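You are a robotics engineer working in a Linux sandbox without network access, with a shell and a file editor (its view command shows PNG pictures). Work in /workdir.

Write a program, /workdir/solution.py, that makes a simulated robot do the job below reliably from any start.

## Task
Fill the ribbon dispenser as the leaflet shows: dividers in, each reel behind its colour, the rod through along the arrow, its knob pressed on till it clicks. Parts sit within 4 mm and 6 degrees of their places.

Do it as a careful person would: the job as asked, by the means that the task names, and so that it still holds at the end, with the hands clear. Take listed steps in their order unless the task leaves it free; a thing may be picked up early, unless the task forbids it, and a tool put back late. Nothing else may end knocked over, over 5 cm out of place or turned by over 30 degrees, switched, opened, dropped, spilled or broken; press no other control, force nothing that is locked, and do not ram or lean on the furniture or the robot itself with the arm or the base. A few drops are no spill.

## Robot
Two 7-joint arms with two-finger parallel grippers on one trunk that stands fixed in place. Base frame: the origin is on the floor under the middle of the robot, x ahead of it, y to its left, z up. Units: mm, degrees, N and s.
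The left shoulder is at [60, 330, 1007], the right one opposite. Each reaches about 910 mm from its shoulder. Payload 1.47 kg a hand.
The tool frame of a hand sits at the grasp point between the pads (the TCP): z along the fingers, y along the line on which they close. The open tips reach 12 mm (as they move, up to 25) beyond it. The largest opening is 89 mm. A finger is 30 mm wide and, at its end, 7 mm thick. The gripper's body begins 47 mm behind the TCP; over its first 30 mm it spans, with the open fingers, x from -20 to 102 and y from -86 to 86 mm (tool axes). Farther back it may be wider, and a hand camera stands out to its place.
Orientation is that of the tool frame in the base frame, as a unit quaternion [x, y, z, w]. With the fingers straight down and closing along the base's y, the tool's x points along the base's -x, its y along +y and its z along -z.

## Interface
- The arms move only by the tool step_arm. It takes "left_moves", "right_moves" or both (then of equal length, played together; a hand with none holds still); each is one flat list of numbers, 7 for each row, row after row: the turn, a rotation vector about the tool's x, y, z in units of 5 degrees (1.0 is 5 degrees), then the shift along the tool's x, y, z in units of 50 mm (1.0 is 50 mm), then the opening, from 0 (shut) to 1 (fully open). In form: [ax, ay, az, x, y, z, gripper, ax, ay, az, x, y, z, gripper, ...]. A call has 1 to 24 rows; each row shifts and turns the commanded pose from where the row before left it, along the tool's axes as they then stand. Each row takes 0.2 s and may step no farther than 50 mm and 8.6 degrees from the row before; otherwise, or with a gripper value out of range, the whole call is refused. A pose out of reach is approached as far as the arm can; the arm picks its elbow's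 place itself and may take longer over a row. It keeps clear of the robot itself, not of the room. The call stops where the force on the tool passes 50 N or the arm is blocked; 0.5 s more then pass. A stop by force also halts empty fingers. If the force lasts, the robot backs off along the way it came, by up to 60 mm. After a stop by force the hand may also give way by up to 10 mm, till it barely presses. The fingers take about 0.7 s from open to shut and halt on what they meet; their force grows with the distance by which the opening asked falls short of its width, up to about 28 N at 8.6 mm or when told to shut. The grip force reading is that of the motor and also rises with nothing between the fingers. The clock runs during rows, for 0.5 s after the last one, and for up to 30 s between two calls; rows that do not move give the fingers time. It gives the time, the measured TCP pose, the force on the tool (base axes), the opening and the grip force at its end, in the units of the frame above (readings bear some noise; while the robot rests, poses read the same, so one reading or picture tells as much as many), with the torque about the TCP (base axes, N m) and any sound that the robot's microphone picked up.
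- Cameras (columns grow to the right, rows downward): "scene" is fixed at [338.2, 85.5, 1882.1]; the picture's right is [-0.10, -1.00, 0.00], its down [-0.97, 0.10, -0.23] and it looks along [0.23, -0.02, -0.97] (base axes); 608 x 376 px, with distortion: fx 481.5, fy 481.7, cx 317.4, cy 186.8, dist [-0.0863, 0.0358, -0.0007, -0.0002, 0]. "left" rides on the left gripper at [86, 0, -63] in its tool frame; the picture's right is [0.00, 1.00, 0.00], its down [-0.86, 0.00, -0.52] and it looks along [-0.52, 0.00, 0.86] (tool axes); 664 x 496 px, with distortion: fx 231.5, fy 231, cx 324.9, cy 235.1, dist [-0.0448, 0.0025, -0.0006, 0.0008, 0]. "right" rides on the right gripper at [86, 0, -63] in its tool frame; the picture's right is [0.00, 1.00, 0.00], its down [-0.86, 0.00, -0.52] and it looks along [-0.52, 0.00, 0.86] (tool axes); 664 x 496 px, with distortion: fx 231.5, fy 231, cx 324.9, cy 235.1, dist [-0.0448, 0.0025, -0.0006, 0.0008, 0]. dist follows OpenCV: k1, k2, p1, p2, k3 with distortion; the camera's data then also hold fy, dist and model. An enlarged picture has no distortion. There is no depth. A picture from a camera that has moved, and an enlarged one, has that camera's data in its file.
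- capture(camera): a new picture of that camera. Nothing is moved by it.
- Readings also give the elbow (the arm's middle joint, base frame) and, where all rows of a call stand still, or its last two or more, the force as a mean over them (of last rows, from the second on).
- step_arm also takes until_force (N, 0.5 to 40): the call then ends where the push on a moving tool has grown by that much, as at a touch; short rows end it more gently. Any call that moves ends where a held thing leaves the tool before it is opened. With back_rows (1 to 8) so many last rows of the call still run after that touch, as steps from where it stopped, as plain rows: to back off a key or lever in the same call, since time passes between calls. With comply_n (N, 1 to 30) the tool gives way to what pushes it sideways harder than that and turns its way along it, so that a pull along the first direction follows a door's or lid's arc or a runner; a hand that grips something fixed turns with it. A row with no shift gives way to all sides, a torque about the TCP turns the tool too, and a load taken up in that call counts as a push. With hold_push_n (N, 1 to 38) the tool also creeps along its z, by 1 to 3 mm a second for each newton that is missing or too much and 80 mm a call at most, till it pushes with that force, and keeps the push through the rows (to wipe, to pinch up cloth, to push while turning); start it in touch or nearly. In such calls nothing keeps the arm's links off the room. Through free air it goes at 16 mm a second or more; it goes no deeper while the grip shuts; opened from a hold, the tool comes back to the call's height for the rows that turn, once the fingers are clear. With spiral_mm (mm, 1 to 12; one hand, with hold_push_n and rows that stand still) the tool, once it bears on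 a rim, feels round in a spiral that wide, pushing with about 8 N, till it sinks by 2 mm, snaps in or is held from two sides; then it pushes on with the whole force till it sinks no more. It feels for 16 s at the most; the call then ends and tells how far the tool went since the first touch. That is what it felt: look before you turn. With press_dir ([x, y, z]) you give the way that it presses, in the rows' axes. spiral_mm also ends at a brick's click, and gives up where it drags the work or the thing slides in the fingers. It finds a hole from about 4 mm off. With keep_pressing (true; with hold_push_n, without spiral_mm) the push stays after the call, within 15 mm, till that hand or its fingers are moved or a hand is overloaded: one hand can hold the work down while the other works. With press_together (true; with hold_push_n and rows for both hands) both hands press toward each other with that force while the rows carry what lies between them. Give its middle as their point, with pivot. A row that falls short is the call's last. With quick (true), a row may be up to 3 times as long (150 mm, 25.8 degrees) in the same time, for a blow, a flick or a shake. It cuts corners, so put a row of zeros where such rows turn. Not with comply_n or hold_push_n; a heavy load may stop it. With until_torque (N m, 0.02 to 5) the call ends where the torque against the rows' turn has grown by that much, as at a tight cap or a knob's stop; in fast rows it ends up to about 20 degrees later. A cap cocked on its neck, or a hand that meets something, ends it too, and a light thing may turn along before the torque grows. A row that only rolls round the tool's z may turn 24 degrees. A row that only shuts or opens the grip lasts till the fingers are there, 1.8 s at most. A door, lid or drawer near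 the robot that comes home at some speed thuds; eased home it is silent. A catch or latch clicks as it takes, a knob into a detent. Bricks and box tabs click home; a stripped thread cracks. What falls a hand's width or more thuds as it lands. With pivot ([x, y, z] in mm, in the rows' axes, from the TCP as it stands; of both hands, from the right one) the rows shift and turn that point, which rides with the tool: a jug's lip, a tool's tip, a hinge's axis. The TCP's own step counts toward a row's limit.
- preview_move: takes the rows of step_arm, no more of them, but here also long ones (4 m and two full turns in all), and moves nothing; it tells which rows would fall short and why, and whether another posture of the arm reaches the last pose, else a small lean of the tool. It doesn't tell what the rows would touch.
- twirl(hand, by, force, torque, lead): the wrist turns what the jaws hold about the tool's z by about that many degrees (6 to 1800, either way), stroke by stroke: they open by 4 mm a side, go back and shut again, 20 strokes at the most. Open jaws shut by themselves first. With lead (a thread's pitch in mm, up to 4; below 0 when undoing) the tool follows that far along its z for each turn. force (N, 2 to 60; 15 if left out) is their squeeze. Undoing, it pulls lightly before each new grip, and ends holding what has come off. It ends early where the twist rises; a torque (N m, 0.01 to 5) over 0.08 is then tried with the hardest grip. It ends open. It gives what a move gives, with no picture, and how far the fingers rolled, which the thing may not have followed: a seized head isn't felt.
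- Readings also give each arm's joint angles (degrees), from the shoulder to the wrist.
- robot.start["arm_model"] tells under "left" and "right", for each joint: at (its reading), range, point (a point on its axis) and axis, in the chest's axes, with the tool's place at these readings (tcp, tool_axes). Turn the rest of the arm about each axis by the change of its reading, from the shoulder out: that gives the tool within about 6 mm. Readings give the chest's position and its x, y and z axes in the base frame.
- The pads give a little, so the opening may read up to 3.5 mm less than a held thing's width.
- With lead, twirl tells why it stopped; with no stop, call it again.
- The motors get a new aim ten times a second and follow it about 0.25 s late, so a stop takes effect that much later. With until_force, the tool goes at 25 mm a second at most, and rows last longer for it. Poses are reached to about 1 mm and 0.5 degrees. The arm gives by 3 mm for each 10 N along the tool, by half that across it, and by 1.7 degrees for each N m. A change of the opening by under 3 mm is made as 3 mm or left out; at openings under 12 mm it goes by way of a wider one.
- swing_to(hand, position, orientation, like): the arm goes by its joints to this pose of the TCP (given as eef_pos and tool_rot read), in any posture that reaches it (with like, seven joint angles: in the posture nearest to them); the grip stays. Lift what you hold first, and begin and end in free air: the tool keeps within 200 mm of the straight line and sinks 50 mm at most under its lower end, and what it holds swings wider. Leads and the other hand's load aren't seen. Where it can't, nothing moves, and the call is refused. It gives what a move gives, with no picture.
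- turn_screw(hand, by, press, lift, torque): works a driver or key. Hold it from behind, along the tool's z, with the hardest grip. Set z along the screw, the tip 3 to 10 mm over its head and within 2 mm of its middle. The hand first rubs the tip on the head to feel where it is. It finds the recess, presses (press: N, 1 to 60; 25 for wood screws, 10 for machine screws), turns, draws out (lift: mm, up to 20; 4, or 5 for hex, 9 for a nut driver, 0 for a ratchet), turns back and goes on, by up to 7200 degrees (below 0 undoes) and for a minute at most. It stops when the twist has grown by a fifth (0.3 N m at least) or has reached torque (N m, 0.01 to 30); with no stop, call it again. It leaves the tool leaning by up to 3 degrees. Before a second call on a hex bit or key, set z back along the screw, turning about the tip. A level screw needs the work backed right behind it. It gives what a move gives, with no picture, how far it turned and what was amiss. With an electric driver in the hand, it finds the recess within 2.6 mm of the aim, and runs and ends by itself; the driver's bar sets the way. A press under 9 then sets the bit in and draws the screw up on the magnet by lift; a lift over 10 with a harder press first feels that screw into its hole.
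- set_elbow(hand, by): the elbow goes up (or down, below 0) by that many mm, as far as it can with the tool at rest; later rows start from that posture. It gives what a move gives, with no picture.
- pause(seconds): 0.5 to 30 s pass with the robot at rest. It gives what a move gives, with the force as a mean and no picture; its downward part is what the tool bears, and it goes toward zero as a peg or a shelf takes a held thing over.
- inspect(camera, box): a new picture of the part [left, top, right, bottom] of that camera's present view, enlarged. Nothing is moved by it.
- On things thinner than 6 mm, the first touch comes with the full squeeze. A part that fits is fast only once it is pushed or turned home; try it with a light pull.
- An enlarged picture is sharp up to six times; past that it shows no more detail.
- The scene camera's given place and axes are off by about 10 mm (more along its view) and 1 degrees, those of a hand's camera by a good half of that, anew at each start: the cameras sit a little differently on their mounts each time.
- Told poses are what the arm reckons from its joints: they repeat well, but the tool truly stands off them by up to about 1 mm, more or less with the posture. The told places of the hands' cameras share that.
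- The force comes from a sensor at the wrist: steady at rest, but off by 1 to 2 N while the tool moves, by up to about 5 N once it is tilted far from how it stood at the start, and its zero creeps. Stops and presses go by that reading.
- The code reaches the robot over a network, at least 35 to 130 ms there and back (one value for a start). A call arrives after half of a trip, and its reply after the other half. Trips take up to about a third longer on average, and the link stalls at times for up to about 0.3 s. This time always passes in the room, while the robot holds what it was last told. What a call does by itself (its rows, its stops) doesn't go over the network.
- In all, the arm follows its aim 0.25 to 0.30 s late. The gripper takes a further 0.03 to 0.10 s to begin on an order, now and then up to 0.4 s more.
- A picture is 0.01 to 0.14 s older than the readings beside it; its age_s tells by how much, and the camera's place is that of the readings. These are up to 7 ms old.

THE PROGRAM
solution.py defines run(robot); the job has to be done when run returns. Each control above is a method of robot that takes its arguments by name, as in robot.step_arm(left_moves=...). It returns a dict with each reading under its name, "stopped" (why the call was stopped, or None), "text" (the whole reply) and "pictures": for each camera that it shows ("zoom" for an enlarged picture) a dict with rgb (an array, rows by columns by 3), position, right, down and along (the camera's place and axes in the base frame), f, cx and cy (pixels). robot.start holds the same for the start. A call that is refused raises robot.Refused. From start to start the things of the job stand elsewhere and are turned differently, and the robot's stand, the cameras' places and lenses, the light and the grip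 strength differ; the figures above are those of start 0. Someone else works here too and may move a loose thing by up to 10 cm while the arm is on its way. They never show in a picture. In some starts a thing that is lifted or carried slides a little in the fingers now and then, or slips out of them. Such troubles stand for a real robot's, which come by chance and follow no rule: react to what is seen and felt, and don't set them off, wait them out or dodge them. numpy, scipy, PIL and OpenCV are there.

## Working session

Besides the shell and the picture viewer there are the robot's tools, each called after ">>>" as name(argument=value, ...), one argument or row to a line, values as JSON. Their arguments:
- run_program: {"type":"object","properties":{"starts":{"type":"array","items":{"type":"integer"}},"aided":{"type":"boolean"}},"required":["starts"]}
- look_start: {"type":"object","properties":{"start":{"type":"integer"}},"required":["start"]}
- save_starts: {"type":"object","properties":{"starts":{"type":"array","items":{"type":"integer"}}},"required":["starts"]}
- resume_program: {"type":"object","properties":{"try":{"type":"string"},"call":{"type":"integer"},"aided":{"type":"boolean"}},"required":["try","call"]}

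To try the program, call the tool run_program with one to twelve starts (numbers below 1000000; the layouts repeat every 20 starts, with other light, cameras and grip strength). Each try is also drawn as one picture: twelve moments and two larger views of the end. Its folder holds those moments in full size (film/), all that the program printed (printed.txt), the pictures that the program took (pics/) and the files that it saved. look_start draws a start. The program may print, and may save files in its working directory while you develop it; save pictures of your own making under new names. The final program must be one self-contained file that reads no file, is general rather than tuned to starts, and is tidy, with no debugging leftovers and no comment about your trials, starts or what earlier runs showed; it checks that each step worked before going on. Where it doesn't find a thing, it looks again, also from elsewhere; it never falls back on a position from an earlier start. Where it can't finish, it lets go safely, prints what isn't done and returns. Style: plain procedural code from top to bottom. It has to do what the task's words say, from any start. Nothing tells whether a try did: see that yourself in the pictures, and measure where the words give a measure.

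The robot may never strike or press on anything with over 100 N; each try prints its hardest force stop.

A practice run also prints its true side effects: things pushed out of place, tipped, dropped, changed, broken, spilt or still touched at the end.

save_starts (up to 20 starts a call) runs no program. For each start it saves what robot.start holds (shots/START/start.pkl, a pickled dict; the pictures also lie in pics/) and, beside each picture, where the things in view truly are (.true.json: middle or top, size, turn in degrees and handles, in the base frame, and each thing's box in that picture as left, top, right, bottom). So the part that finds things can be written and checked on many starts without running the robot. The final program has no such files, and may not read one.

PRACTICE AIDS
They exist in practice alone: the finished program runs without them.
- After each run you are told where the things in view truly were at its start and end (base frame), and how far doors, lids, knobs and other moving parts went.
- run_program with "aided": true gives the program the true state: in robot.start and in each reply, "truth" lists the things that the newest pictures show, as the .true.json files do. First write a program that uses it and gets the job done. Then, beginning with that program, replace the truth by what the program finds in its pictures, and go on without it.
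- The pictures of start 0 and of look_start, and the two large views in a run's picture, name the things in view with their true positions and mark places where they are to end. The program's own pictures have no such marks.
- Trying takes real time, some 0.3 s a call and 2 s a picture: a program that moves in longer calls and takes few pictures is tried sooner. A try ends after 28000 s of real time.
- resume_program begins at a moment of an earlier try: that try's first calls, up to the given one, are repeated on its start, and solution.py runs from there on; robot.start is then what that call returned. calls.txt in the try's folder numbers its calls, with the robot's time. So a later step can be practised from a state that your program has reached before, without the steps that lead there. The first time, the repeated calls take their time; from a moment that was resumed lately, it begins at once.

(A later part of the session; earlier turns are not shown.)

```bash
cd /workdir && cat src/c_robot.py
```

```text
# ---------------------------------------------------------------- the robot

HANDS = ("left", "right")
SIDE = {"left": 1, "right": -1}
OTHER = {"left": "right", "right": "left"}
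MOUNT = pose((86, 0, -63), (0, -31.17, 0)) @ pose(turn=(0, 0, 90))
STATE = {}


def call(name, **arguments):
    try:
        reply = getattr(STATE["robot"], name)(**arguments)
    except STATE["robot"].Refused as refusal:
        raise RuntimeError(f"{name} was refused: {refusal}") from refusal
    STATE["reading"].update(reply)
    return reply


def reading(hand, what):
    return STATE["reading"][f"{hand}_{what}"]


def tool(hand):
    return pose(reading(hand, "eef_pos"), Rotation.from_quat(reading(hand, "tool_rot")).as_rotvec(degrees=True))


def aimed(at, heading, pitch=0):
    """Tool pose with the fingers down and the camera toward the heading; pitch leans the fingers that way."""
    return pose(at, (0, 0, heading)) @ pose(turn=(180, 0, 0)) @ pose(turn=(0, pitch, 0))


def grasp(tips, heading, pitch, width):
    """The tool pose that has the finger tips at that place once they are shut on that width."""
    return aimed(tips, heading, pitch) @ pose((0, 0, -tip_reach(width)))


def shifted(m, by):
    return pose(by) @ m


def heading_of(m):
    return bearing(m[:3, 1]) + 90


def from_shoulder(hand, m):
    return m[:3, 3] - (60, SIDE[hand] * 330, 1007)


def twist(hand, m):
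    """About how far the last joint stands from the middle of its range."""
    return wrap(heading_of(m) - bearing(from_shoulder(hand, m)))


def stretch(hand, m):
    """How far the arm has to stretch for a tool pose; it ends at about 640."""
    wrist = from_shoulder(hand, m) - 247 * m[:3, 2]
    along = wrist @ m[:3, 2]
    return float(np.hypot(along, norm(wrist - along * m[:3, 2]) - 76))


def chain(hand, angles):
    """The tool pose at these joint angles, and a point on each joint's axis with its direction."""
    start = STATE["robot"].start
    model = start["arm_model"][hand]
    m, end = pose(start["chest position"]), pose(model["tcp"])
    m[:3, :3], end[:3, :3] = np.transpose(start["chest axes"]), np.transpose(model["tool_axes"])
    points, axes = [], []
    for point, axis, change in zip(np.array(model["point"]), unit(model["axis"]), np.subtract(angles, model["at"])):
        points.append(apply(m, point))
        axes.append(m[:3, :3] @ axis)
        m = m @ pose(point, axis * change) @ pose(-point)
    return m @ end, np.array(points), np.array(axes)


def posture(hand, goal):
    """Joint angles for a tool pose with the elbow up, or None if there are none."""
    side = SIDE[hand]
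    angles = np.array([-side * bearing(from_shoulder(hand, goal)), 20, 0, 110, 0, 55, side * twist(hand, goal)])
    for _ in range(25):
        m, points, axes = chain(hand, angles)
        miss = np.r_[goal[:3, 3] - m[:3, 3], 4 * turn_of(goal @ inv(m))]
        rate = np.vstack([np.radians(np.cross(axes, m[:3, 3] - points)).T, 4 * axes.T])
        pull = np.array([0, 0, 0.05, 0, 0.005, 0, 0])
        step = np.linalg.solve(rate.T @ rate + np.diag(pull + 0.02), rate.T @ miss - pull * angles)
        angles = angles + step / max(1, abs(step).max() / 20)
    low, high = np.transpose(STATE["robot"].start["arm_model"][hand]["range"])
    return angles if norm(miss) < 3 and (angles > low + 5).all() and (angles < high - 5).all() else None


def aim(hand):
    """The pose that the arm was last told, from which its next rows count."""
    return STATE["aim"][hand]


def note_aim(hand, told):
    """Keep track of the told pose, drawn toward the reading so that errors don't add up. True if the arm got there."""
    off = inv(told) @ tool(hand)
    there = norm(off[:3, 3]) < 3 and norm(turn_of(off)) < 1.5
    STATE["aim"][hand] = told @ pose(off[:3, 3] / 2, turn_of(off) / 2) if there else tool(hand)
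    return there


def route(hand, start, heading, goals, step):
    """The poses along straight lines through the goals, turning from that heading the way that the wrist allows."""
    way = [start]
    for goal in goals:
        start, end = way[-1], bearing(from_shoulder(hand, goal)) + twist(hand, goal)
        lean = pose(turn=(0, 0, -heading)) @ start
        change = turn_of(inv(lean) @ pose(turn=(0, 0, -end)) @ goal)
        count = int(np.ceil(max(norm((goal - start)[:3, 3]) / step, (abs(end - heading) + norm(change)) / 8, 1)))
        for share in np.arange(1, count + 1) / count:
            way.append(pose(turn=(0, 0, heading + (end - heading) * share)) @ lean @ pose(turn=change * share))
            way[-1][:3, 3] = (start + (goal - start) * share)[:3, 3]
        heading = end
    return way


def move(hand, *goals, opening=None, step=45, rest=2, **options):
    """Go through the goals and stand still for some rows. True if the hand got to the last goal."""
    if opening is not None:
        STATE["opening"][hand] = float(np.clip(opening / 89, 0, 1))
    middle = bearing(from_shoulder(hand, aim(hand))) + SIDE[hand] * reading(hand, "joint angles")[6]
    way = route(hand, aim(hand), middle + wrap(heading_of(aim(hand)) - middle), goals, step)
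    way += way[-1:] * rest
    for first in range(0, len(way) - 1, 24):
        part = way[first:first + 25]
        rows = [inv(a) @ b for a, b in zip(part, part[1:])]
        flat = [float(v) for row in rows for v in (*turn_of(row) / 5, *row[:3, 3] / 50, STATE["opening"][hand])]
        reply = call("step_arm", **{f"{hand}_moves": flat}, **options)
        STATE["heard"] += reply["text"]
        if reply["stopped"]:
            fine = [shifted(a, (b - a)[:3, 3] * t) for a, b in zip(part, part[1:]) for t in np.linspace(0, 1, 30)]
            note_aim(hand, min(fine, key=lambda m: norm((m - tool(hand))[:3, 3])))
            return False
        if not note_aim(hand, part[-1]) and norm((part[-1] - tool(hand))[:3, 3]) > 10:
            return False
    return norm((way[-1] - tool(hand))[:3, 3]) < 3


def go(hand, *goals, **options):
    """A move that has to get there."""
    if not move(hand, *goals, **options):
        raise RuntimeError(f"the {hand} hand was stopped, or lost what it held")


def jaws(hand, opening):
    move(hand, opening=opening, rest=3)
    return reading(hand, "gripper_width")


def above(m):
    """The same tool pose at a height where nothing stands."""
    return shifted(m, (0, 0, max(0, STATE["table"] + 165 - m[2, 3])))


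def reaches(hand, goal):
    """Whether the arm gets to this tool pose and to above it, with its wrist bent and clear of the trunk."""
    x, y, _ = apply(goal, (0, 0, -247))
    if not 175 < stretch(hand, goal) < 630 or (x < 250 and SIDE[hand] * y < 150):
        return False
    return all(angles is not None and angles[5] > 5 for angles in (posture(hand, m) for m in (goal, above(goal))))


def failures(m):
    """How often something went wrong at about this tool pose."""
    return sum(norm((m - old)[:3, 3]) < 15 and norm(turn_of(inv(old) @ m)) < 25 for old in STATE["failed"])


def setbacks(m):
    """How often, up to four times, something went wrong near this place."""
    return min(sum(norm((old - m)[:3, 3]) < 60 for old in STATE["failed"]), 4)


def crossing(hand, start, goal):
    """The poses by which the arm gets across, turning on the way, after it or before. It must not run out of reach,
    swing against the wall or straighten its wrist."""
    heading = bearing(from_shoulder(hand, start)) + twist(hand, start)
    for goals in ([goal], [shifted(start, (goal - start)[:3, 3]), goal], [shifted(goal, (start - goal)[:3, 3]), goal]):
        way = route(hand, start, heading, goals, 60)
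        if all(170 < stretch(hand, m) < 633 and apply(m, outposts(60))[:, 1].max() < STATE["wall"] for m in way):
            bends = [90 if angles is None else angles[5] for angles in (posture(hand, m) for m in (*way[::2], goal))]
            if min(bends) > min(13, bends[0] - 2, bends[-1] - 2):
                return way
    return []


def swing(hand, goal):
    """Go by the joints to a pose in free air, ending with the elbow up."""
    call("swing_to", hand=hand, position=goal[:3, 3].tolist(), like=posture(hand, goal).tolist(),
         orientation=Rotation.from_matrix(goal[:3, :3]).as_quat().tolist())
    if not note_aim(hand, goal):
        raise RuntimeError(f"the {hand} arm was stopped on its way")


def travel(hand, goal, opening=None):
    """With an empty hand: go up to where nothing stands, across by the joints, and down to the goal."""
    start, end = above(aim(hand)), above(goal)
    angles = posture(hand, end)
    if angles is None or posture(hand, goal) is None:
        raise RuntimeError(f"the {hand} arm does not reach {goal[:3, 3].round()}")
    if norm((goal - aim(hand))[:3, 3]) < 2 and norm(turn_of(inv(goal) @ aim(hand))) < 1:
        return None if opening in (None, 89 * STATE["opening"][hand]) else jaws(hand, opening)
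    STATE["failed"].append(goal)
    if start[2, 3] > aim(hand)[2, 3] + 3:
        move(hand, start, rest=0)
    if norm((end - start)[:3, 3]) > 60 or abs(angles - reading(hand, "joint angles")).max() > 25:
        swing(hand, end)
    go(hand, end, goal, opening=opening, step=35)
    STATE["failed"].pop()


def park(hand):
    travel(hand, aimed((430, STATE["workplace"][1, 3] / 2 + SIDE[hand] * 460, 1000), 0, 10))


def viewpoint(target, heading, slope, distance, upward=5):
    """The tool pose from which the camera sees the target along that heading, sloping so far from straight down.
    It keeps far enough for the fingers to clear what stands on the table."""
    m, sight = aimed((0, 0, 0), heading, slope + upward), aimed((0, 0, 0), heading, slope)[:3, 2]
    distance = max(distance, (target[2] - STATE["table"] - 192) / sight[2])
    return shifted(m, target - distance * sight - apply(m, MOUNT[:3, 3]))


def look(hand, shape=None, at=None, margin=15, box=(0, 0, 664, 496)):
    """A picture from the hand's camera, enlarged on a shape if one is given."""
    now = tool(hand)
    camera = now @ STATE["mount"][hand]
    if shape is not None:
        lens = STATE["robot"].start["pictures"][hand]
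        points = apply(inv(camera) @ at, np.vstack(shape["corners"]))
        flat = points[:, :2] / np.maximum(points[:, 2:], 20)
        flat *= np.maximum(1 - 0.04 * (flat ** 2).sum(1, keepdims=True), 0.8)
        flat = flat * lens["f"] + (lens["cx"], lens["cy"])
        spare = margin * lens["f"] / max(points[:, 2].mean(), 20)
        low, high = np.clip(flat.min(0) - spare, 0, (664, 496)), np.clip(flat.max(0) + spare, 0, (664, 496))
        half = np.clip(max((high - low) / (4, 3)), 28, 165) * np.array([2, 1.5])
        middle = np.clip((low + high) / 2, half, (664, 496) - half)
        box = (*middle - half, *middle + half)
    picture = call("inspect", camera=hand, box=[int(v) for v in box])["pictures"]["zoom"]
    rgb = picture["rgb"].astype(np.float32) / STATE["white"][hand]
    view = {"rgb": cv2.GaussianBlur(rgb, (0, 0), 0.8), "tints": {}, "size": np.array(rgb.shape[1::-1]),
            "hsv": cv2.cvtColor(cv2.GaussianBlur(rgb, (0, 0), 1.2) / 255, cv2.COLOR_RGB2HSV),
            "f": picture["f"], "centre": np.array([picture["cx"], picture["cy"]]), "camera": camera,
            "hidden by": [(bulk(reading(h, "gripper_width")), tool(h)) for h in HANDS]}
    return {**view, "over frame": silhouette(view, FRAME, STATE["frame"], 0, view["size"]) > 0}


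def calibrate(hand):
    """Find how the camera sits on the hand from the fingers in its pictures, and its colour cast from the green mat."""
    for place in ((540, 230, 980), (500, 130, 1020), (520, 350, 1020)):
        travel(hand, aimed(np.array(place) * (1, SIDE[hand], 1), 0, 35))
        view = look(hand)
        hue, saturation, _ = cv2.split(view["hsv"])
        green = view["rgb"][(abs(hue - 145) < 50) & (abs(saturation - 0.32) < 0.18)]
        if len(green) < 5000:
            continue
        cast = np.median(green, axis=0) / MAT
        STATE["white"][hand] *= cast / cast.mean()
        sights = []
        for opening, box in ((89, (130, 215, 530, 495)), (45, (190, 240, 470, 450)), (13, (130, 215, 530, 495)),
                             (13, (220, 250, 440, 415))):
            width = jaws(hand, opening)
            sights.append(({**look(hand, box=box), "camera": MOUNT, "hidden by": []}, gripper(width)))
        at, _ = fit(sights[:3], np.eye(4), (6, 6, 6, 0, 0, 0), "finger", (8, 6, 4, 3, 2))
        at, share = fit(sights, at, (4, 4, 4, 0.7, 0.7, 0.7), "finger", (3, 2, 1.2, 1.2, 0.6, 0.4, 0.3, 0.2, 0.2, 0.2))
        if share > 0.6 and norm(turn_of(at)) < 2.3:
            STATE["mount"][hand] = inv(at) @ MOUNT
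            return
    raise RuntimeError(f"the {hand} camera does not show its fingers and the mat clearly")
```

```bash
cd /workdir && cat src/d_find.py
```

```text
# ---------------------------------------------------------------- finding things

# For each kind of part: which hand puts it in, with which grip on what width; its width across, its play in the seat
# and how far from there along the rod's line it comes free; the ways in which it may lie about; how else it can be
# pinched (the middle, closing along y, the width and how far the tips go past it), and be put on the mat.
KINDS = {
    "divider": {"shape": DIVIDER, "colour": "brown", "hand": "left", "grip": grasp((0, 0, -6), 90, 15, 4),
                "width": 4, "across": 61.8, "play": (2, 1, 1, 1, 2, 1), "entry": 0,
                "tilts": (0, 90, 25, 45, 65), "spins": (0, 90, 180, 270), "step": 15, "patch": (10, 18, 0.12),
                "pinches": ((pose((0, 0, -6)), 61.8, 3), (pose((0, 0, -3), (0, 0, 90)), 4, 0),
                            (pose((0, 0, -3), (90, 0, 0)), 46, 3)),
                "rests": ((0, 0, 0), (0, 90, 0), (0, -90, 0), (90, 0, 0), (-90, 0, 0))},
    "reel": {"shape": REEL, "hand": "right", "grip": grasp((0, 0, -8.5), 180, 0, 52),
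             "width": 52, "across": 52, "play": (3, 1, 1, 0, 3, 4), "entry": 0,
             "tilts": (0, 90, 22, 45, 68), "spins": (0,), "step": 15, "patch": (10, 18, 0.12),
             "pinches": ((pose(), 52, 11), (pose(turn=(0, 0, 90)), 20, 3)),
             "rests": ((0, 0, 0), (0, 90, 0), (0, -90, 0))},
    "rod": {"shape": ROD, "colour": "timber", "hand": "left", "grip": grasp((-7, 0, -8), 180, 0, 22),
            "width": 22, "across": 22, "play": (3, 0.5, 0.5, 0, 0.2, 0.2), "entry": -ROD_LENGTH - 25,
            "tilts": (0,), "spins": (0,), "step": 3, "patch": (5, 10, 0.6), "pinches": (), "rests": ()},
    "knob": {"shape": KNOB, "colour": "brown", "hand": "right", "grip": grasp((8, 0, -5.3), 180, 15, 22),
             "width": 22, "across": 22, "play": (3, 0.5, 0.5, 0, 1, 1), "entry": 24,
             "tilts": (0, 90, 45), "spins": (0,), "step": 15, "patch": (5, 13, 0.5),
             "pinches": ((pose(), 22, 5),), "rests": ((0, 0, 0), (0, 90, 0), (0, -90, 0))},
    "frame": {"shape": FRAME, "colour": "frame", "width": 74, "tilts": (0,), "spins": (0,), "step": 4,
              "patch": (30, 90, 0.12)}}
CELL = 4
GRID = np.stack(np.meshgrid(np.arange(100, 1000, CELL), np.arange(-900, 900, CELL), indexing="ij"), -1)


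def new_part(name, kind, x, y, **more):
    """A part with its seat along the frame, and the place across the table where the search for it begins."""
    near = np.array([STATE["front"] + 170, y])
    return {**KINDS[kind], "name": name, "kind": kind, "seat": pose((x, 0, 0)), "near": near, "nudges": 0, **more}


def cells(points):
    index = np.round((points[..., :2] - GRID[0, 0]) / CELL).astype(int)
    return tuple(np.moveaxis(np.clip(index, 0, np.array(GRID.shape[:2]) - 1), -1, 0))


def over_frame(points, margin):
    """Which points lie over the frame, or that near to it."""
    local = (points[..., :2] - STATE["frame"][:2, 3]) @ STATE["frame"][:2, :2]
    return (abs(local) < (HALF + margin, 37 + margin)).all(-1)


def in_line(margin):
    """The cells of the table over which the rod comes in and the knob is put on."""
    local = apply(inv(STATE["workplace"]), np.dstack([GRID, np.full(GRID.shape[:2], STATE["table"])]))
    return (abs(local[..., 1]) < margin) & (-HALF - ROD_LENGTH - 80 < local[..., 0]) & (local[..., 0] < HALF + 60)


def assembly(but=None):
    """The shapes and poses of the frame and of what sits in it, and of what the hands hold."""
    things = [(part, STATE["frame"] @ part["seat"]) for part in STATE["seated"].values()]
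    things += [(part, tool(hand) @ held) for hand, (part, held) in STATE["held"].items()]
    return [(part["shape"], at) for part, at in things if part["name"] != but]


def overlook(hand, y, box=(90, 0, 574, 363)):
    """Look down on the table. Note by the colours how high things stand: mat, tray floor, rims and racks, or parts."""
    park(OTHER[hand])
    travel(hand, aimed((STATE["front"] + 120, y, STATE["table"] + 280), 0, 15), 89)
    view = look(hand, box=box)
    points = np.dstack([GRID, np.full(GRID.shape[:2], STATE["table"])])
    pixels = project(view, points)
    seen = ((pixels > 20) & (pixels < view["size"] - 20)).all(2)
    for shape, at in view["hidden by"]:
        seen[seen] = ~blocked(shape, apply(inv(at), points[seen]), apply(inv(at), view["camera"][:3, 3]))
    tall = cv2.GaussianBlur(np.max([tint(view, colour) for colour in ("brown", *RIBBONS)], axis=0), (0, 0), 2)
    mat, (_, saturation, value) = tint(view, "mat") > 0.5, cv2.split(view["hsv"])
    bright = value > 1.2 * value[mat].sum() / max(mat.sum(), 1)
    low = np.float32(np.select([mat, saturation > 0.18, bright], [0, 29, 14], 3))
    STATE["heights"][seen] = np.where(sample(tall, pixels) > 0.3, 62, cv2.medianBlur(sample(low, pixels), 3))[seen]
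    return view


def survey():
    """Find the table's front edge, its end at the wall, and the foot of the leaflet; look again if little was seen."""
    mat = np.zeros(GRID.shape[:2], bool)
    for _ in range(3):
        for hand in HANDS:
            overlook(hand, SIDE[hand] * 230, (0, 0, 664, 496))
            mat |= cv2.morphologyEx(np.uint8(STATE["heights"] < 1), cv2.MORPH_OPEN, np.ones((3, 3), np.uint8)) > 0
        STATE["heights"] = np.where(mat, 0, np.maximum(STATE["heights"], 3))
        x, y = GRID[mat].T
        if (abs(y) < 150).sum() < 200:
            raise RuntimeError("the mat is not to be seen")
        ends = [x[y == line].max() for line in np.unique(y[abs(y) < 150])]
        STATE.update(front=np.percentile(x, 0.5) - 15, wall=np.percentile(y, 99.5), back=np.percentile(ends, 30))
        if STATE["back"] > STATE["front"] + 320:
            break


def guesses(view, part):
    """For each patch of the part's colour on the table, the poses whose silhouettes suit it best.
    The rod is looked for by its brown head. A part that was in the hand may have fallen into the frame, so
    what lies there comes first then, and otherwise last."""
    image = tint(view, part["colour"]).copy()
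    for shape, at in assembly(part["name"]) if part["kind"] != "frame" else ():
        if shape is not FRAME:
            image[silhouette(view, shape, at, 0, view["size"]) > 0] = 0
    sign = {"frame": tint(view, "timber"), "rod": image * tint(view, "brown")}.get(part["kind"], image)
    blur, reach, least = part["patch"]
    heat = cv2.GaussianBlur(sign, (0, 0), blur)
    peaks = np.argwhere((heat == cv2.dilate(heat, np.ones((2 * blur + 1,) * 2, np.uint8))) & (heat > least))
    turns = [pose(turn=(0, 0, yaw)) @ pose(turn=(0, tilt, 0)) @ pose(turn=(spin, 0, 0))
             for tilt in part["tilts"] for spin in part["spins"] for yaw in range(0, 360, part["step"])]
    turns = [shifted(m, (0, 0, STATE["table"] + 3 - lowest(part["shape"], m))) for m in turns]
    found = []
    for x, y, _ in on_level(view, peaks[:, ::-1], STATE["table"] + 25):
        if STATE["front"] < x < STATE["back"] + 20 and y < STATE["wall"]:
            tried = [likeness(view, image, part["shape"], shifted(m, (x, y, 0)), reach) for m in turns]
            tried.sort(key=lambda t: -t[0] - 0.08 * rests(t[1]))
            if tried[0][0] > 0.35:
                poses = [at for score, at in tried if score > 0.6 * tried[0][0]]
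                stray = (part["kind"] != "frame" and over_frame(poses[0][:3, 3], 0)) * (1 if "taken" in part else -1)
                found.append((tried[0][0] + 0.4 * stray - norm(part["near"] - (x, y)) / 600, poses))
    return [poses for _, poses in sorted(found, key=lambda f: -f[0])]


def rests(at, within=3):
    """Whether a part stands upright or lies flat, rather than leans."""
    return max(at[2, 2], abs(at[2, 0])) > np.cos(np.radians(within))


def levelled(at):
    """The nearest pose that stands upright or lies flat."""
    axis = max(at[:3, 2], at[:3, 0], -at[:3, 0], key=lambda a: a[2])
    return pose(at[:3, 3], unit(np.cross(axis, (0, 0, 1))) * lean_of(axis)) @ pose(turn=turn_of(at))


def doubt(part, at, level):
    """The freedom of a fit, in the part's axes. What rests on something keeps near its height and stays level."""
    if part["kind"] == "rod":
        return level, level, level / 2, 0, 3, level / 2
    if not rests(at):
        return np.full(6, level)
    upward = abs(at[2, :3])
    return (*level - (level - 2.5) * upward, *0.5 + level * 0.7 * upward)


def hiders(part, at):
    """What may hide a part: the assembly, and the rack of a standing divider."""
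    return assembly(part["name"]) + [(RACK, at)] * int(part["kind"] == "divider" and at[2, 2] > 0.95)


def novelty(views, at, others):
    """The share of a divider's edges that show, in any colour, where the frame and what sits in it have none."""
    shown = count = 0
    for view in views:
        m = match_edges(view, DIVIDER, at, "brown", 0.7, [*others, *view["hidden by"]])
        count += max(0.8 * len(seen_edges(view, DIVIDER, at, ())[0]), 8)
        if "known" not in view:
            view["known"] = np.vstack([np.hstack(seen_edges(view, *other, ())[1:3]) for other in others])
        if m:
            gaps, normals = (m["pixels"][:, None] - view["known"][:, :2]) / m["zoom"][0], view["known"][:, 2:]
            old = (abs((gaps * normals).sum(2)) < 1.2) & (np.linalg.norm(gaps, axis=2) < 3.5)
            new = ~(old & (abs(m["normals"] @ normals.T) > 0.94)).any(1)
            shown += (new & (m["sharp"] > 0.5) & (abs(m["offset"]) < 1.2 * m["zoom"])).sum()
    return min(shown / count, 1)


def judge(views, part, guess):
    """Fit a guess to the views; what comes out nearly level is tried again as level.
    Gives the pose and a score that is high where all of it is seen and makes sense."""
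    at, share = fit([(view, part["shape"]) for view in views], guess, doubt(part, guess, 12), part["colour"],
                    (8,) + COARSE, hiders(part, guess))
    if rests(at, 6) and not rests(guess):
        return judge(views, part, levelled(at))
    points = apply(at, part["shape"]["edges"][:, :3])
    pixels = project(views[0], points)
    share *= min(1, 0.3 + ((pixels > 0) & (pixels < views[0]["size"])).all(1).mean())
    if part["kind"] == "rod":
        head = silhouette(views[0], KNOB, at @ pose((-9, 0, 0)), 0, views[0]["size"]) > 0
        share *= min(1, 1.4 * tint(views[0], "brown")[head].sum() / max(head.sum(), 1))
    inside = part["kind"] not in ("frame", "rod") and over_frame(at[:3, 3], -10)
    if inside and part["kind"] == "divider":
        share = 0.5 * share + 0.55 * novelty(views, at, assembly(part["name"]))
    possible = 10 * inside - 6 < lowest(part["shape"], at) - STATE["table"] < 70
    for shape, m in assembly(part["name"]) if part["kind"] != "frame" else ():
        possible &= not overlaps(shape, m, points, -3) and (shape is not part["shape"] or norm((m - at)[:3, 3]) > 8)
        possible &= shape is not DIVIDER or not all(overlaps(shape, m @ pose((x, 0, -3)), points, -1) for x in (-3, 3))
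    return at, possible * (share + 0.1 * rests(guess))


def recognise(views, part, poses):
    """Judge the best few unlike poses. While none is plainly right, try more: slid along, nearer, in any attitude.
    The knob looks much the same from all sides, so it is always tried turned too."""
    found = [judge(views, part, guess) for guess in unlike(poses)]
    if part["kind"] == "knob":
        at = max(found, key=lambda f: f[1])[0]
        found += [judge(views, part, pose(at[:3, 3], (0, 0, yaw))) for yaw in range(0, 180, 30)]
    for last in (False, True):
        at, score = max(found, key=lambda f: f[1])
        if score > 0.97:
            break
        if part["kind"] == "frame":
            tries = [at @ pose((x, 0, 0)) for x in (-13, 13, -26, 26, -39, 39)]
        elif last and part["rests"]:
            tries = unlike(rummage(views, part["shape"], part["colour"], at[:3, 3], assembly(part["name"])))
        else:
            ways = [(at, -7), (at, 7), (at, 14), (levelled(at), 0), (levelled(at), 14)]
            tries = [shifted(m, d * unit((views[0]["camera"] - m)[:3, 3])) for m, d in ways]
        found += [judge(views, part, guess) for guess in tries]
    return max(found, key=lambda f: f[1])


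def unlike(poses):
    """The first few poses that are turned differently."""
    chosen = []
    for at in poses:
        if len(chosen) < 6 and all(abs(at[:3, 0] @ m[:3, 0]) < 0.95 or abs(at[:3, 2] @ m[:3, 2]) < 0.9 for m in chosen):
            chosen.append(at)
    return chosen


def review(view, part, at):
    """Fit a part again to a close view. It has to be where it was found; what leans needs the earlier views too.
    A divider in its rack shows little of itself from there, so it keeps the heading that it was found with."""
    others, freedom = hiders(part, at), np.array(doubt(part, at, 4))
    if rests(at):
        freedom *= np.repeat((0.5, 0.1 if part["kind"] == "divider" else 1), 3)
        return fit([(view, part["shape"])], at, freedom, part["colour"], COARSE[3:], others)
    share = fit([(view, part["shape"])], at, freedom, part["colour"], COARSE[1:], others)[1]
    sights = [(v, part["shape"]) for v in (view, *STATE["views"])]
    return fit(sights, at, freedom, part["colour"], COARSE[2:], others)[0], share


def find(part):
    """Search the table for a part, beginning where it should be, and see it from two sides."""
    places = part["near"][1] + np.array([70, -100, 240, -270, 410, -440, 580, -610, 750])
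    for y in dict.fromkeys(np.clip(places, -600, STATE["wall"] - 130)):
        hand = "left" if y > 0 else "right"
        for poses in guesses(overlook(hand, y), part)[:4]:
            views = [look(hand, part["shape"], poses[0], 25)]
            at, share = recognise(views, part, poses)
            if share < 0.45:
                continue
            seen_from = views[0]["camera"][1, 3] - at[1, 3]
            aside = at[1, 3] + 95 * (-np.sign(seen_from) if abs(seen_from) > 40 else SIDE[hand])
            aside = aside if aside < STATE["wall"] - 110 else at[1, 3] - 95
            ahead = 30 if over_frame(at[:3, 3], 0) and part["kind"] != "frame" else 100
            move(hand, aimed((STATE["front"] + ahead, aside, STATE["table"] + 190), 0, 15))
            views.append(look(hand, part["shape"], at, 25))
            at, share = recognise(views, part, [at] + poses)
            if share > 0.62:
                part["near"], STATE["views"] = at[:2, 3], views
                return at
            overlook(hand, y)
    raise RuntimeError(f"the {part['name']} is not to be found")


def fit_frame(views, spreads=COARSE):
    freedom = (4, 4, 1, 0.15, 0.15, 3) if spreads is COARSE else (1, 1, 1, 0.15, 0.15, 0.5)
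    return fit([(view, FRAME) for view in views], STATE["frame"], freedom, "frame", spreads, assembly("frame"))


def sight_frame(hand, before, margin):
    """Look at the frame where it stood; it may have slid along. Gives the view, its pose and how well that fits."""
    view = look(hand, FRAME, before, margin)
    for reach in (16, 48):
        tries = [before @ pose((x, 0, 0)) for x in sorted(range(-reach, reach + 1, 8), key=abs)]
        at, share = best_fit([(view, FRAME)], tries, (4, 4, 1, 0.15, 0.15, 3), "frame", assembly("frame"))
        if share > 0.75:
            break
    return view, at, share


def locate_frame(hand, least=0.6):
    """Fit the frame where it was last seen; it has to be there still."""
    view, at, share = sight_frame(hand, STATE["frame"], 28)
    if share < least:
        raise RuntimeError("the frame is not where it was")
    STATE["frame"] = at
    return view


def witness(hand, shape, at):
    """A close picture by the free hand, its camera placed by the frame so that it agrees with the other arm's."""
    frame = STATE["frame"]
    views = [locate_frame(hand), look(hand, shape, at, 22)]
    offset = frame @ inv(fit_frame(views, FINE)[0])
    if norm(apply(offset, frame[:3, 3]) - frame[:3, 3]) > 5:
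        raise RuntimeError("the two cameras see the frame at different places")
    STATE["frame"] = frame
    return [{**view, "camera": offset @ view["camera"]} for view in views]


def vantages(target, ways, distance):
    """Each hand and tool pose from which the target can be seen in one of these ways: heading, slope and upward."""
    places = [viewpoint(target, heading, slope, distance, upward) for heading, slope, upward in ways]
    hands = [next((hand for hand in (HANDS if m[1, 3] > 0 else HANDS[::-1]) if reaches(hand, m)), None) for m in places]
    return [(hand, m) for hand, m in zip(hands, places) if hand and not snags(m, 89, STATE["heights"]) + failures(m)]


def read_label():
    """Read the frame's -y side. Gives the colours along its x and which way the arrow points, or None."""
    heading = bearing(STATE["frame"][:3, 1])
    ways = ((heading, 45, 15), (heading + 180, -46, 33), (heading + 180, -36, 30), (heading, 35, 15))
    for hand, place in vantages(apply(STATE["frame"], (0, -37, -20)), ways, 230)[:2]:
        park(OTHER[hand])
        travel(hand, place, 89)
        view = locate_frame(hand, 0.45)
        spots = np.array([(x, -37, z) for x in (-8, -4, 0, 4, 8) for z in (-22, -20, -18)])
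        pixels = project(view, apply(STATE["frame"], spots + np.outer(BAYS, (1, 0, 0))[:, None]))
        rgb = np.median(sample(view["rgb"], pixels), axis=1)
        hue, saturation, _ = cv2.cvtColor(rgb[None], cv2.COLOR_RGB2HSV)[0].T
        misses = abs(wrap(hue[:, None] - [COLOURS[colour][0] for colour in RIBBONS]))
        order = linear_sum_assignment(misses ** 2)[1]
        if misses[range(6), order].max() > 20 or saturation.min() < 0.25:
            continue
        spots = np.array([(x, -37, z) for z in np.arange(-35, -26, 0.5) for x in (37, 38, 39, 40, 41)])
        ends = sample(view["hsv"], project(view, apply(STATE["frame"], [spots * (k, 1, 1) for k in (1, -1)])))[..., 2]
        ink = 1 - ends.mean(1) / np.percentile(ends, 90, axis=1)
        if abs(ink[0] - ink[1]) > 0.06:
            return [RIBBONS[i] for i in order], np.sign(ink[0] - ink[1])
    return None


def face_hole(part, at):
    """Look at the ends of the lying knob, as far as a camera gets to them, and turn its pose so the hole is at -x."""
    if abs(at[2, 0]) > 0.6:
        return at
    votes = []
    for sign, end in ((1, at), (-1, at @ ABOUT)):
        ways = [(bearing(end[:3, 0]) + turn, slope, upward) for turn, slope, upward in
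                ((0, 40, 5), (180, -38, 30), (25, 40, 5), (-25, 40, 5), (0, 28, 5), (135, -40, 30), (225, -40, 30))]
        for hand, place in vantages(at[:3, 3], ways, 220)[:1]:
            park(OTHER[hand])
            travel(hand, place, 89)
            view = look(hand, KNOB, end, 15)
            end, share = fit([(view, KNOB)], end, (4, 4, 3, 0, 2, 6), "brown", COARSE, assembly(part["name"]))
            rings = [[(-9.5, r * np.cos(a), r * np.sin(a)) for a in np.linspace(0, np.pi, 9)] for r in (2.5, 7.2)]
            middle, ring = np.median(sample(view["hsv"], project(view, apply(end, rings)))[..., 2], axis=1)
            votes += [sign * (0.72 - middle / ring)] * (share > 0.4)
    if not votes:
        raise RuntimeError("the knob's ends are not to be seen")
    return at if sum(votes) > 0 else at @ ABOUT
```

```bash
cd /workdir && cat src/e_hand.py
```

```text
# ---------------------------------------------------------------- taking, carrying and putting down

def snags(m, opening, heights):
    """How many points of the hand would be among things of these heights; the table, leaflet and wall count most."""
    points = apply(m, outposts(opening))
    x, y, z = (points - (0, 0, STATE["table"])).T
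    fixed = (z < -2) | (y > STATE["wall"]) | (x > STATE["back"] + 10 + z / 4)
    return 100 * fixed.sum() + ((z < heights[cells(points)] - 2) & (x > STATE["front"] + 20)).sum()


def spun(part, at):
    """The poses about its own axis in which a part looks the same as at this one."""
    if part["kind"] == "divider":
        return [at]
    level = at @ pose(turn=(-np.degrees(np.arctan2(at[2, 1], at[2, 2])), 0, 0))
    return [level @ pose(turn=(spin, 0, 0)) for spin in range(0, 360, 20)]


def strikes(m, width):
    """How often the hand would meet the frame, or what sits in it, in shutting on that width at this pose."""
    tips = np.vstack([apply(m, outposts(width + spare)) for spare in (1, 7, 13)])
    hand = bulk(round(width) + 13, True)
    return sum(overlaps(shape, at, tips, 0.3) + overlaps(hand, m, apply(at, shape["edges"][:, :3]), -1.5)
               for shape, at in assembly()) if over_frame(tips, 30).any() else 0


def cost_of(hand, m, width, heights):
    """How awkward a tool pose is for taking something: what the hand may meet, its lean, and earlier failures."""
    lean = lean_of(-m[:3, 2])
    if max(stretch(hand, m), stretch(hand, shifted(m, (0, 0, 70)))) > 630 or abs(m[2, 1]) > 0.7 or lean > 66:
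        return 1000
    failed = failures(m) + failures(shifted(m, (0, 0, 65)))
    fixed, loose = divmod(snags(m, width + 14, heights), 100)
    cost = 100 * fixed + min(loose * (0.7 + 1.3 * (lean > 25) + 3 * setbacks(m)), 60) + lean ** 2 / 150 + 20 * failed
    return cost + 60 * min(strikes(m, width), 2)


def working_grips(part, at):
    """The grips with which a part can go straight into the frame; a reel in there is gripped amid its bay."""
    seat = STATE["frame"] @ part["seat"]
    x, y, _ = apply(inv(STATE["frame"]), at[:3, 3])
    between = part["kind"] == "reel" and abs(x) < HALF and abs(y) < 8 and abs(at[2, 0]) < 0.1
    aside = STATE["frame"][:3, 0] * (min(BAYS, key=lambda bay: abs(bay - x)) - x) * between
    ways = spun(part, at) + ([] if part["entry"] else spun(part, at @ ABOUT))
    return [(norm(turn_of(inv(seat) @ m)) / 20, part["hand"], m, inv(m) @ shifted(m @ part["grip"], aside),
             part["width"], None) for m in ways if m[2, 2] > 0.8]


def aloft(part, at):
    """The same pose clear of the things on the table; a divider is gripped so deep that it may come to hang lower."""
    clear = 90 if part["kind"] == "divider" else 72
    return shifted(at, (0, 0, max(0, STATE["table"] + clear - lowest(part["shape"], at))))


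def free_spot(hand, part, held, rest, start):
    """A pose on the bare mat, tilted like rest, to which this hand can bring the part, and where its own hand can
    take it again, upright or so as to stand it up."""
    heights = np.where(over_frame(GRID, 8), 66, cv2.dilate(STATE["heights"], np.ones((3, 3), np.uint8)) * 1.1)
    space = cv2.distanceTransform(np.uint8((heights < 1) & ~in_line(30)), cv2.DIST_L2, 3)[::4, ::4] * CELL
    spots, space = GRID[::4, ::4][space > part["across"] / 2 + 12], space[space > part["across"] / 2 + 12]
    rest = shifted(rest, (0, 0, STATE["table"] - lowest(part["shape"], rest)))
    first = heading_of(start @ inv(held)) - heading_of(rest @ inv(held))
    turns = [pose(turn=(0, 0, first + yaw)) @ rest for yaw in sorted(range(-180, 180, 30), key=abs)]
    far = np.maximum(np.linalg.norm(spots - (60, SIDE[part["hand"]] * 330), axis=1) - 560, 0)
    far += np.maximum(spots[:, 1] - STATE["wall"] + 180, 0)
    order = np.argsort(np.linalg.norm(spots - start[:2, 3], axis=1) - 4 * np.minimum(space, 70) + 2 * far)
    for (x, y), turn in product(spots[order[:250]], turns):
        at = shifted(turn, (x, y, 0))
        later = at @ part["grip"] if at[2, 2] > 0.9 else aimed(at[:3, 3] + (0, 0, 24), bearing(-at[:3, 2]), 35)
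        holds = ((hand, at @ inv(held)), (part["hand"], later))
        if all(max(stretch(h, m), stretch(h, shifted(m, (0, 0, 70)))) < 622 for h, m in holds):
            if all(not snags(m, part["across"] + 14, heights) and reaches(h, m) for h, m in holds):
                if crossing(hand, *(aloft(part, end) @ inv(held) for end in (start, at))):
                    return at
    return None


def off_ground(part, at, grip, width, clear):
    """The grip, raised as far as it takes for the finger tips to be that much above the part's lowest point."""
    tips = apply(at @ grip, [(x, y * width / 2, tip_reach(width)) for x in (-14, 14) for y in (-1, 1)])
    return inv(at) @ shifted(at @ grip, (0, 0, max(0, lowest(part["shape"], at) + clear - tips[:, 2].min())))


def passing_grips(part, at):
    """The grips with which a part can be stood on the mat, or else be laid there in a handier way."""
    grips = [(15, m, part["grip"], part["width"], pose()) for m in spun(part, at) if m[2, 2] > 0.8 and part["rests"]]
    on_mat = lowest(part["shape"], at) < STATE["table"] + 3 and not over_frame(at[:3, 3], 25)
    for m, (middle, width, depth), flip in product(spun(part, at), part["pinches"], (pose(), ABOUT)):
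        for pitch in range(0, 360, 15) if abs((m @ middle)[2, 1]) < 0.7 else ():
            grip = middle @ flip @ grasp((0, 0, 0), 0, pitch, width) @ pose((0, 0, depth))
            for rest in (pose(turn=turn) for turn in part["rests"]):
                lean = lean_of(-(rest @ grip)[:3, 2])
                if max(lean, lean_of(-(m @ grip)[:3, 2])) < 66 and abs((rest @ grip)[2, 1]) < 0.1:
                    cost = 20 + lean ** 2 / 300 + (rest[2, 2] < 0.9) * (35 + 40 * on_mat)
                    grips.append((cost, m, off_ground(part, rest, off_ground(part, m, grip, width, -0.4), width, 1),
                                  width, rest))
    return [(cost + 3 * (hand != part["hand"]), hand, *way) for cost, *way in grips for hand in HANDS]


def rough_grips(part, at):
    """Grips from straight above across any bit of the part, for when no other fits; shutting may turn or shove it."""
    points, grips = apply(at, part["shape"]["edges"][:, :3]), []
    levels = np.arange(points[:, 2].min() + 0.5, points[:, 2].max() - 2, 5) if part["rests"] else ()
    for heading, aside, z in product(range(0, 360, 15), (0, -10, 10, -20, 20), levels):
        m = aimed((*at[:2, 3], z), heading) @ pose((aside, 0, 0))
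        local = apply(inv(m), points)
        local = local[(abs(local[:, 0]) < 15) & (local[:, 2] < -1.5)]
        if len(local) > 15 and np.ptp(local[:, 1]) < 76:
            first, last = (local[k * local[:, 1] > (k * local[:, 1]).max() - 1].mean(0) for k in (-1, 1))
            width, skew = np.ptp(local[:, 1]), 1 - unit(last - first)[1]
            grip = inv(at) @ m @ pose((0, (first + last)[1] / 2, -tip_reach(width)))
            cost = 70 - 15 * setbacks(at) + 150 * skew + norm(apply(m, (first + last) / 2) - at[:3, 3])
            grips += [(cost, hand, at, grip, width, pose(turn=turn_of(at))) for hand in HANDS]
    return grips


def nudge(at):
    """Press the shut fingers on a divider that lies tightly in the frame, and drag it to where there is room."""
    x = apply(inv(STATE["frame"]), at[:3, 3])[0]
    walls = [-HALF + 6, HALF - 6] + [p["seat"][0, 3] for p in STATE["seated"].values() if p["kind"] == "divider"]
    wall = min(walls, key=lambda w: abs(w - x))
    away = np.sign(x - wall)
    start = STATE["frame"] @ grasp((wall + away * max(abs(x - wall), 19), 0, -26), 90, 0, 0)
    hand = min(HANDS, key=lambda h: stretch(h, start))
    park(OTHER[hand])
    travel(hand, shifted(start, (0, 0, 55)), 0)
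    move(hand, start, step=8, until_force=3)
    move(hand, shifted(aim(hand), 20 * away * STATE["frame"][:3, 0]), step=2, hold_push_n=3)
    move(hand, shifted(aim(hand), (0, 0, 70)), step=15, rest=0)
    overview(hand)


def pick(part, at, grips):
    """Take the part by the best of these grips, and set it on the mat unless that is its working grip.
    A divider in the frame that only awkward grips fit is nudged instead."""
    known = (np.linalg.norm(GRID - at[:2, 3], axis=2) < part["across"] / 2 + 4) | over_frame(GRID, 0)
    heights = np.where(known, 0, STATE["heights"])
    grips = sorted(((cost + cost_of(hand, m @ grip, width, heights), hand, m, grip, width, rest)
                    for cost, hand, m, grip, width, rest in grips), key=lambda g: g[0])
    no_room = []
    for cost, hand, m, grip, width, rest in grips:
        if part["kind"] == "divider" and over_frame(at[:3, 3], -10) and cost > 65 + 30 * part["nudges"]:
            part["nudges"] += 1
            return nudge(at)
        way = None if rest is None else (hand, width, *(rest @ grip)[2, :3].round(1))
        if cost > 180 or way in no_room or not reaches(hand, m @ grip):
            continue
        spot = None if rest is None else free_spot(hand, part, inv(grip), rest, m)
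        if rest is None or spot is not None:
            park(OTHER[hand])
            take(hand, part, m, grip, width, exact=rest is None)
            return None if spot is None else put_down(hand, spot)
        no_room.append(way)
    raise RuntimeError(f"the {part['name']} lies where no hand can take it")


def take(hand, part, at, grip, width, exact):
    """Look at the part from close by, go down beside it by feel, shut the fingers and check what they hold.
    Where they shut on a little more than its width, they have its cradle too, and take it higher up."""
    opening, closing = width + (24 if width < 10 else 13), (at @ grip)[:3, 1]
    up = unit((0, 0, 1) - closing * closing[2])
    travel(hand, shifted(at @ grip, 65 * up), min(opening + 20, 89))
    STATE["failed"].append(at @ grip)
    idle = reading(hand, "ft_force")[2]
    at, share = review(look(hand, part["shape"], at, 20), part, at)
    if share < (0.45 if exact else 0.35):
        raise RuntimeError(f"the {part['name']} is not where it was")
    goal = at @ grip
    go(hand, shifted(goal, 40 * up), opening=opening, rest=1)
    move(hand, goal, step=8, until_force=4)
    if tool(hand)[2, 3] - goal[2, 3] > 3.5:
        x, y, z = apply(inv(tool(hand)) @ at, part["shape"]["edges"][:, :3]).T
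        between = y[(abs(x) < 15) & (z < tip_reach(width) - 3)]
        if exact or not len(between) or np.ptp(between) < width - 2:
            raise RuntimeError(f"the fingers met something beside the {part['name']}")
        move(hand, shifted(aim(hand), up * (0.5 + max(tip_reach(width) - tip_reach(opening), 0))), rest=1)
    if 0.5 < jaws(hand, 0) - width < 3.5:
        jaws(hand, opening)
        move(hand, shifted(aim(hand), 2 * up))
        jaws(hand, 0)
    if reading(hand, "gripper_width") < 2.5 or (exact and not -2.5 < reading(hand, "gripper_width") - width < 1.2):
        raise RuntimeError(f"the fingers did not shut on the {part['name']}")
    held = inv(tool(hand)) @ at
    held[:3, :3], held[1, 3] = inv(grip)[:3, :3], inv(grip)[1, 3]
    STATE["held"][hand], part["taken"] = (part, held), True
    STATE["failed"].pop()
    lift(hand, idle)


def fetch(part):
    """End with the part in its own hand, in the grip that it needs."""
    for _ in range(5):
        at = find(part)
        at = face_hole(part, at) if part["kind"] == "knob" else at
        pick(part, at, working_grips(part, at) + passing_grips(part, at) + rough_grips(part, at))
        if part["hand"] in STATE["held"]:
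            return
    raise RuntimeError(f"the {part['name']} does not lie so that it can be put in")


def steer(hand, *poses, **options):
    """Move the held part through these poses. True if it got there."""
    part, held = STATE["held"][hand]
    width = reading(hand, "gripper_width")
    there = move(hand, *(at @ inv(held) for at in poses), **options)
    part["near"] = (tool(hand) @ held)[:2, 3]
    if reading(hand, "gripper_width") < max(width - 2.5, 2) and jaws(hand, 0) < 2:
        del STATE["held"][hand]
        raise RuntimeError(f"the {part['name']} slipped out")
    return there


def carry(hand, at):
    """Bring the held part to above this pose, slowly. What is threaded is first drawn back along the rod's line.
    In a long turn the elbow drifts sideways, so it is set up again on the way."""
    part, held = STATE["held"][hand]
    seat = STATE["frame"] @ part["seat"]
    x, y, z = apply(inv(seat), (aim(hand) @ held)[:3, 3])
    if part["entry"] and abs(y) < 12 and abs(z) < 30 and -0.5 < x / part["entry"] < 1:
        steer(hand, shifted(aim(hand) @ held, seat[:3, 0] * (part["entry"] - x)), step=8)
    way = crossing(hand, *(aloft(part, m) @ inv(held) for m in (aim(hand) @ held, at)))
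    if not way:
        raise RuntimeError(f"the {hand} arm has no way to bring the {part['name']} there")
    for first in range(0, len(way), 9):
        if first and abs(reading(hand, "joint angles")[2]) > 6 and posture(hand, aim(hand)) is not None:
            swing(hand, aim(hand))
        leg = way[first:first + 9]
        steer(hand, *(m @ held for m in leg), step=16)
        if norm((leg[-1] - tool(hand))[:3, 3]) > 8:
            raise RuntimeError(f"the {part['name']} did not get to its place")


def lift(hand, idle):
    """Lift what was just taken. The parts weigh little: if the hand bears more, it sets everything back."""
    (part, held), taken = STATE["held"][hand], aim(hand)
    carry(hand, taken @ held)
    if idle - reading(hand, "ft_force")[2] > 1.5:
        steer(hand, taken @ held, step=8, until_force=5)
        release(hand)
        STATE["failed"].append(taken)
        raise RuntimeError(f"something heavy came up with the {part['name']}")


def regard(hand, views=(), needed=True):
    """Measure how the part sits in the fingers now: it may have slid between the pads, and a long one turned."""
    part, held = STATE["held"][hand]
    now, closing = tool(hand), abs(held[1, :3])
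    if part["kind"] != "divider" or not views:
        views = [*views, look(hand, part["shape"], now @ held, 12)]
    down = now[:3, :3].T @ (0, 0, -1)
    turns = {"rod": (0, -2.5, 2.5, -5, 5, -7.5, 7.5, -10, 10), "divider": (0, -10, 10)}.get(part["kind"], (0,))
    tries = [now @ pose(down * slide + (0, 0, 12), (0, turn, 0)) @ pose((0, 0, -12)) @ held
             for slide in (0, 4) for turn in turns]
    freedom = (*3.2 - 3 * closing, *0.25 + 4 * closing * (len(turns) > 1))
    sights = [(view, part["shape"]) for view in views]
    at, share = best_fit(sights, tries, freedom, part["colour"], assembly(part["name"]))
    if share > 0.35:
        STATE["held"][hand] = (part, inv(now) @ at)
    elif needed:
        raise RuntimeError(f"the {part['name']} does not sit in the fingers as it should")


def release(hand, spare=12):
    STATE["held"].pop(hand, None)
    jaws(hand, min(reading(hand, "gripper_width") + spare, 89))
    move(hand, shifted(aim(hand), (0, 0, 70)), step=15, rest=0)


def put_down(hand, spot):
    """Lower the held part on to the spot by feel, and let go."""
    carry(hand, spot)
    if STATE["held"][hand][0]["kind"] != "divider" or reading(hand, "gripper_width") > 10:
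        regard(hand, needed=False)
    if steer(hand, shifted(spot, (0, 0, 20)), step=10, until_force=4, rest=0):
        steer(hand, shifted(spot, (0, 0, -3)), step=3, until_force=2.5)
    release(hand)


def let_go(trouble=None):
    """Put down whatever is held, free the fingers and take the hands away."""
    if trouble:
        print(f"Trouble: {trouble}.")
    for hand in sorted(HANDS, key=lambda h: h in STATE["held"]):
        if hand in STATE["held"] and STATE["held"][hand][0].get("rests"):
            part, held = STATE["held"][hand]
            at = aim(hand) @ held
            rest = max((pose(turn=turn) for turn in part["rests"]), key=lambda m: m[2, :3] @ at[2, :3])
            spot = free_spot(hand, part, held, rest, at)
            try:
                if spot is not None:
                    put_down(hand, spot)
            except RuntimeError as trouble:
                print(f"Trouble: {trouble}.")
        if hand in STATE["held"]:
            move(hand, shifted(aim(hand), (0, 0, STATE["table"] - aim(hand)[2, 3])), step=5, until_force=3)
        if aim(hand)[2, 3] < STATE["table"] + 160:
            release(hand)
        park(hand)
```

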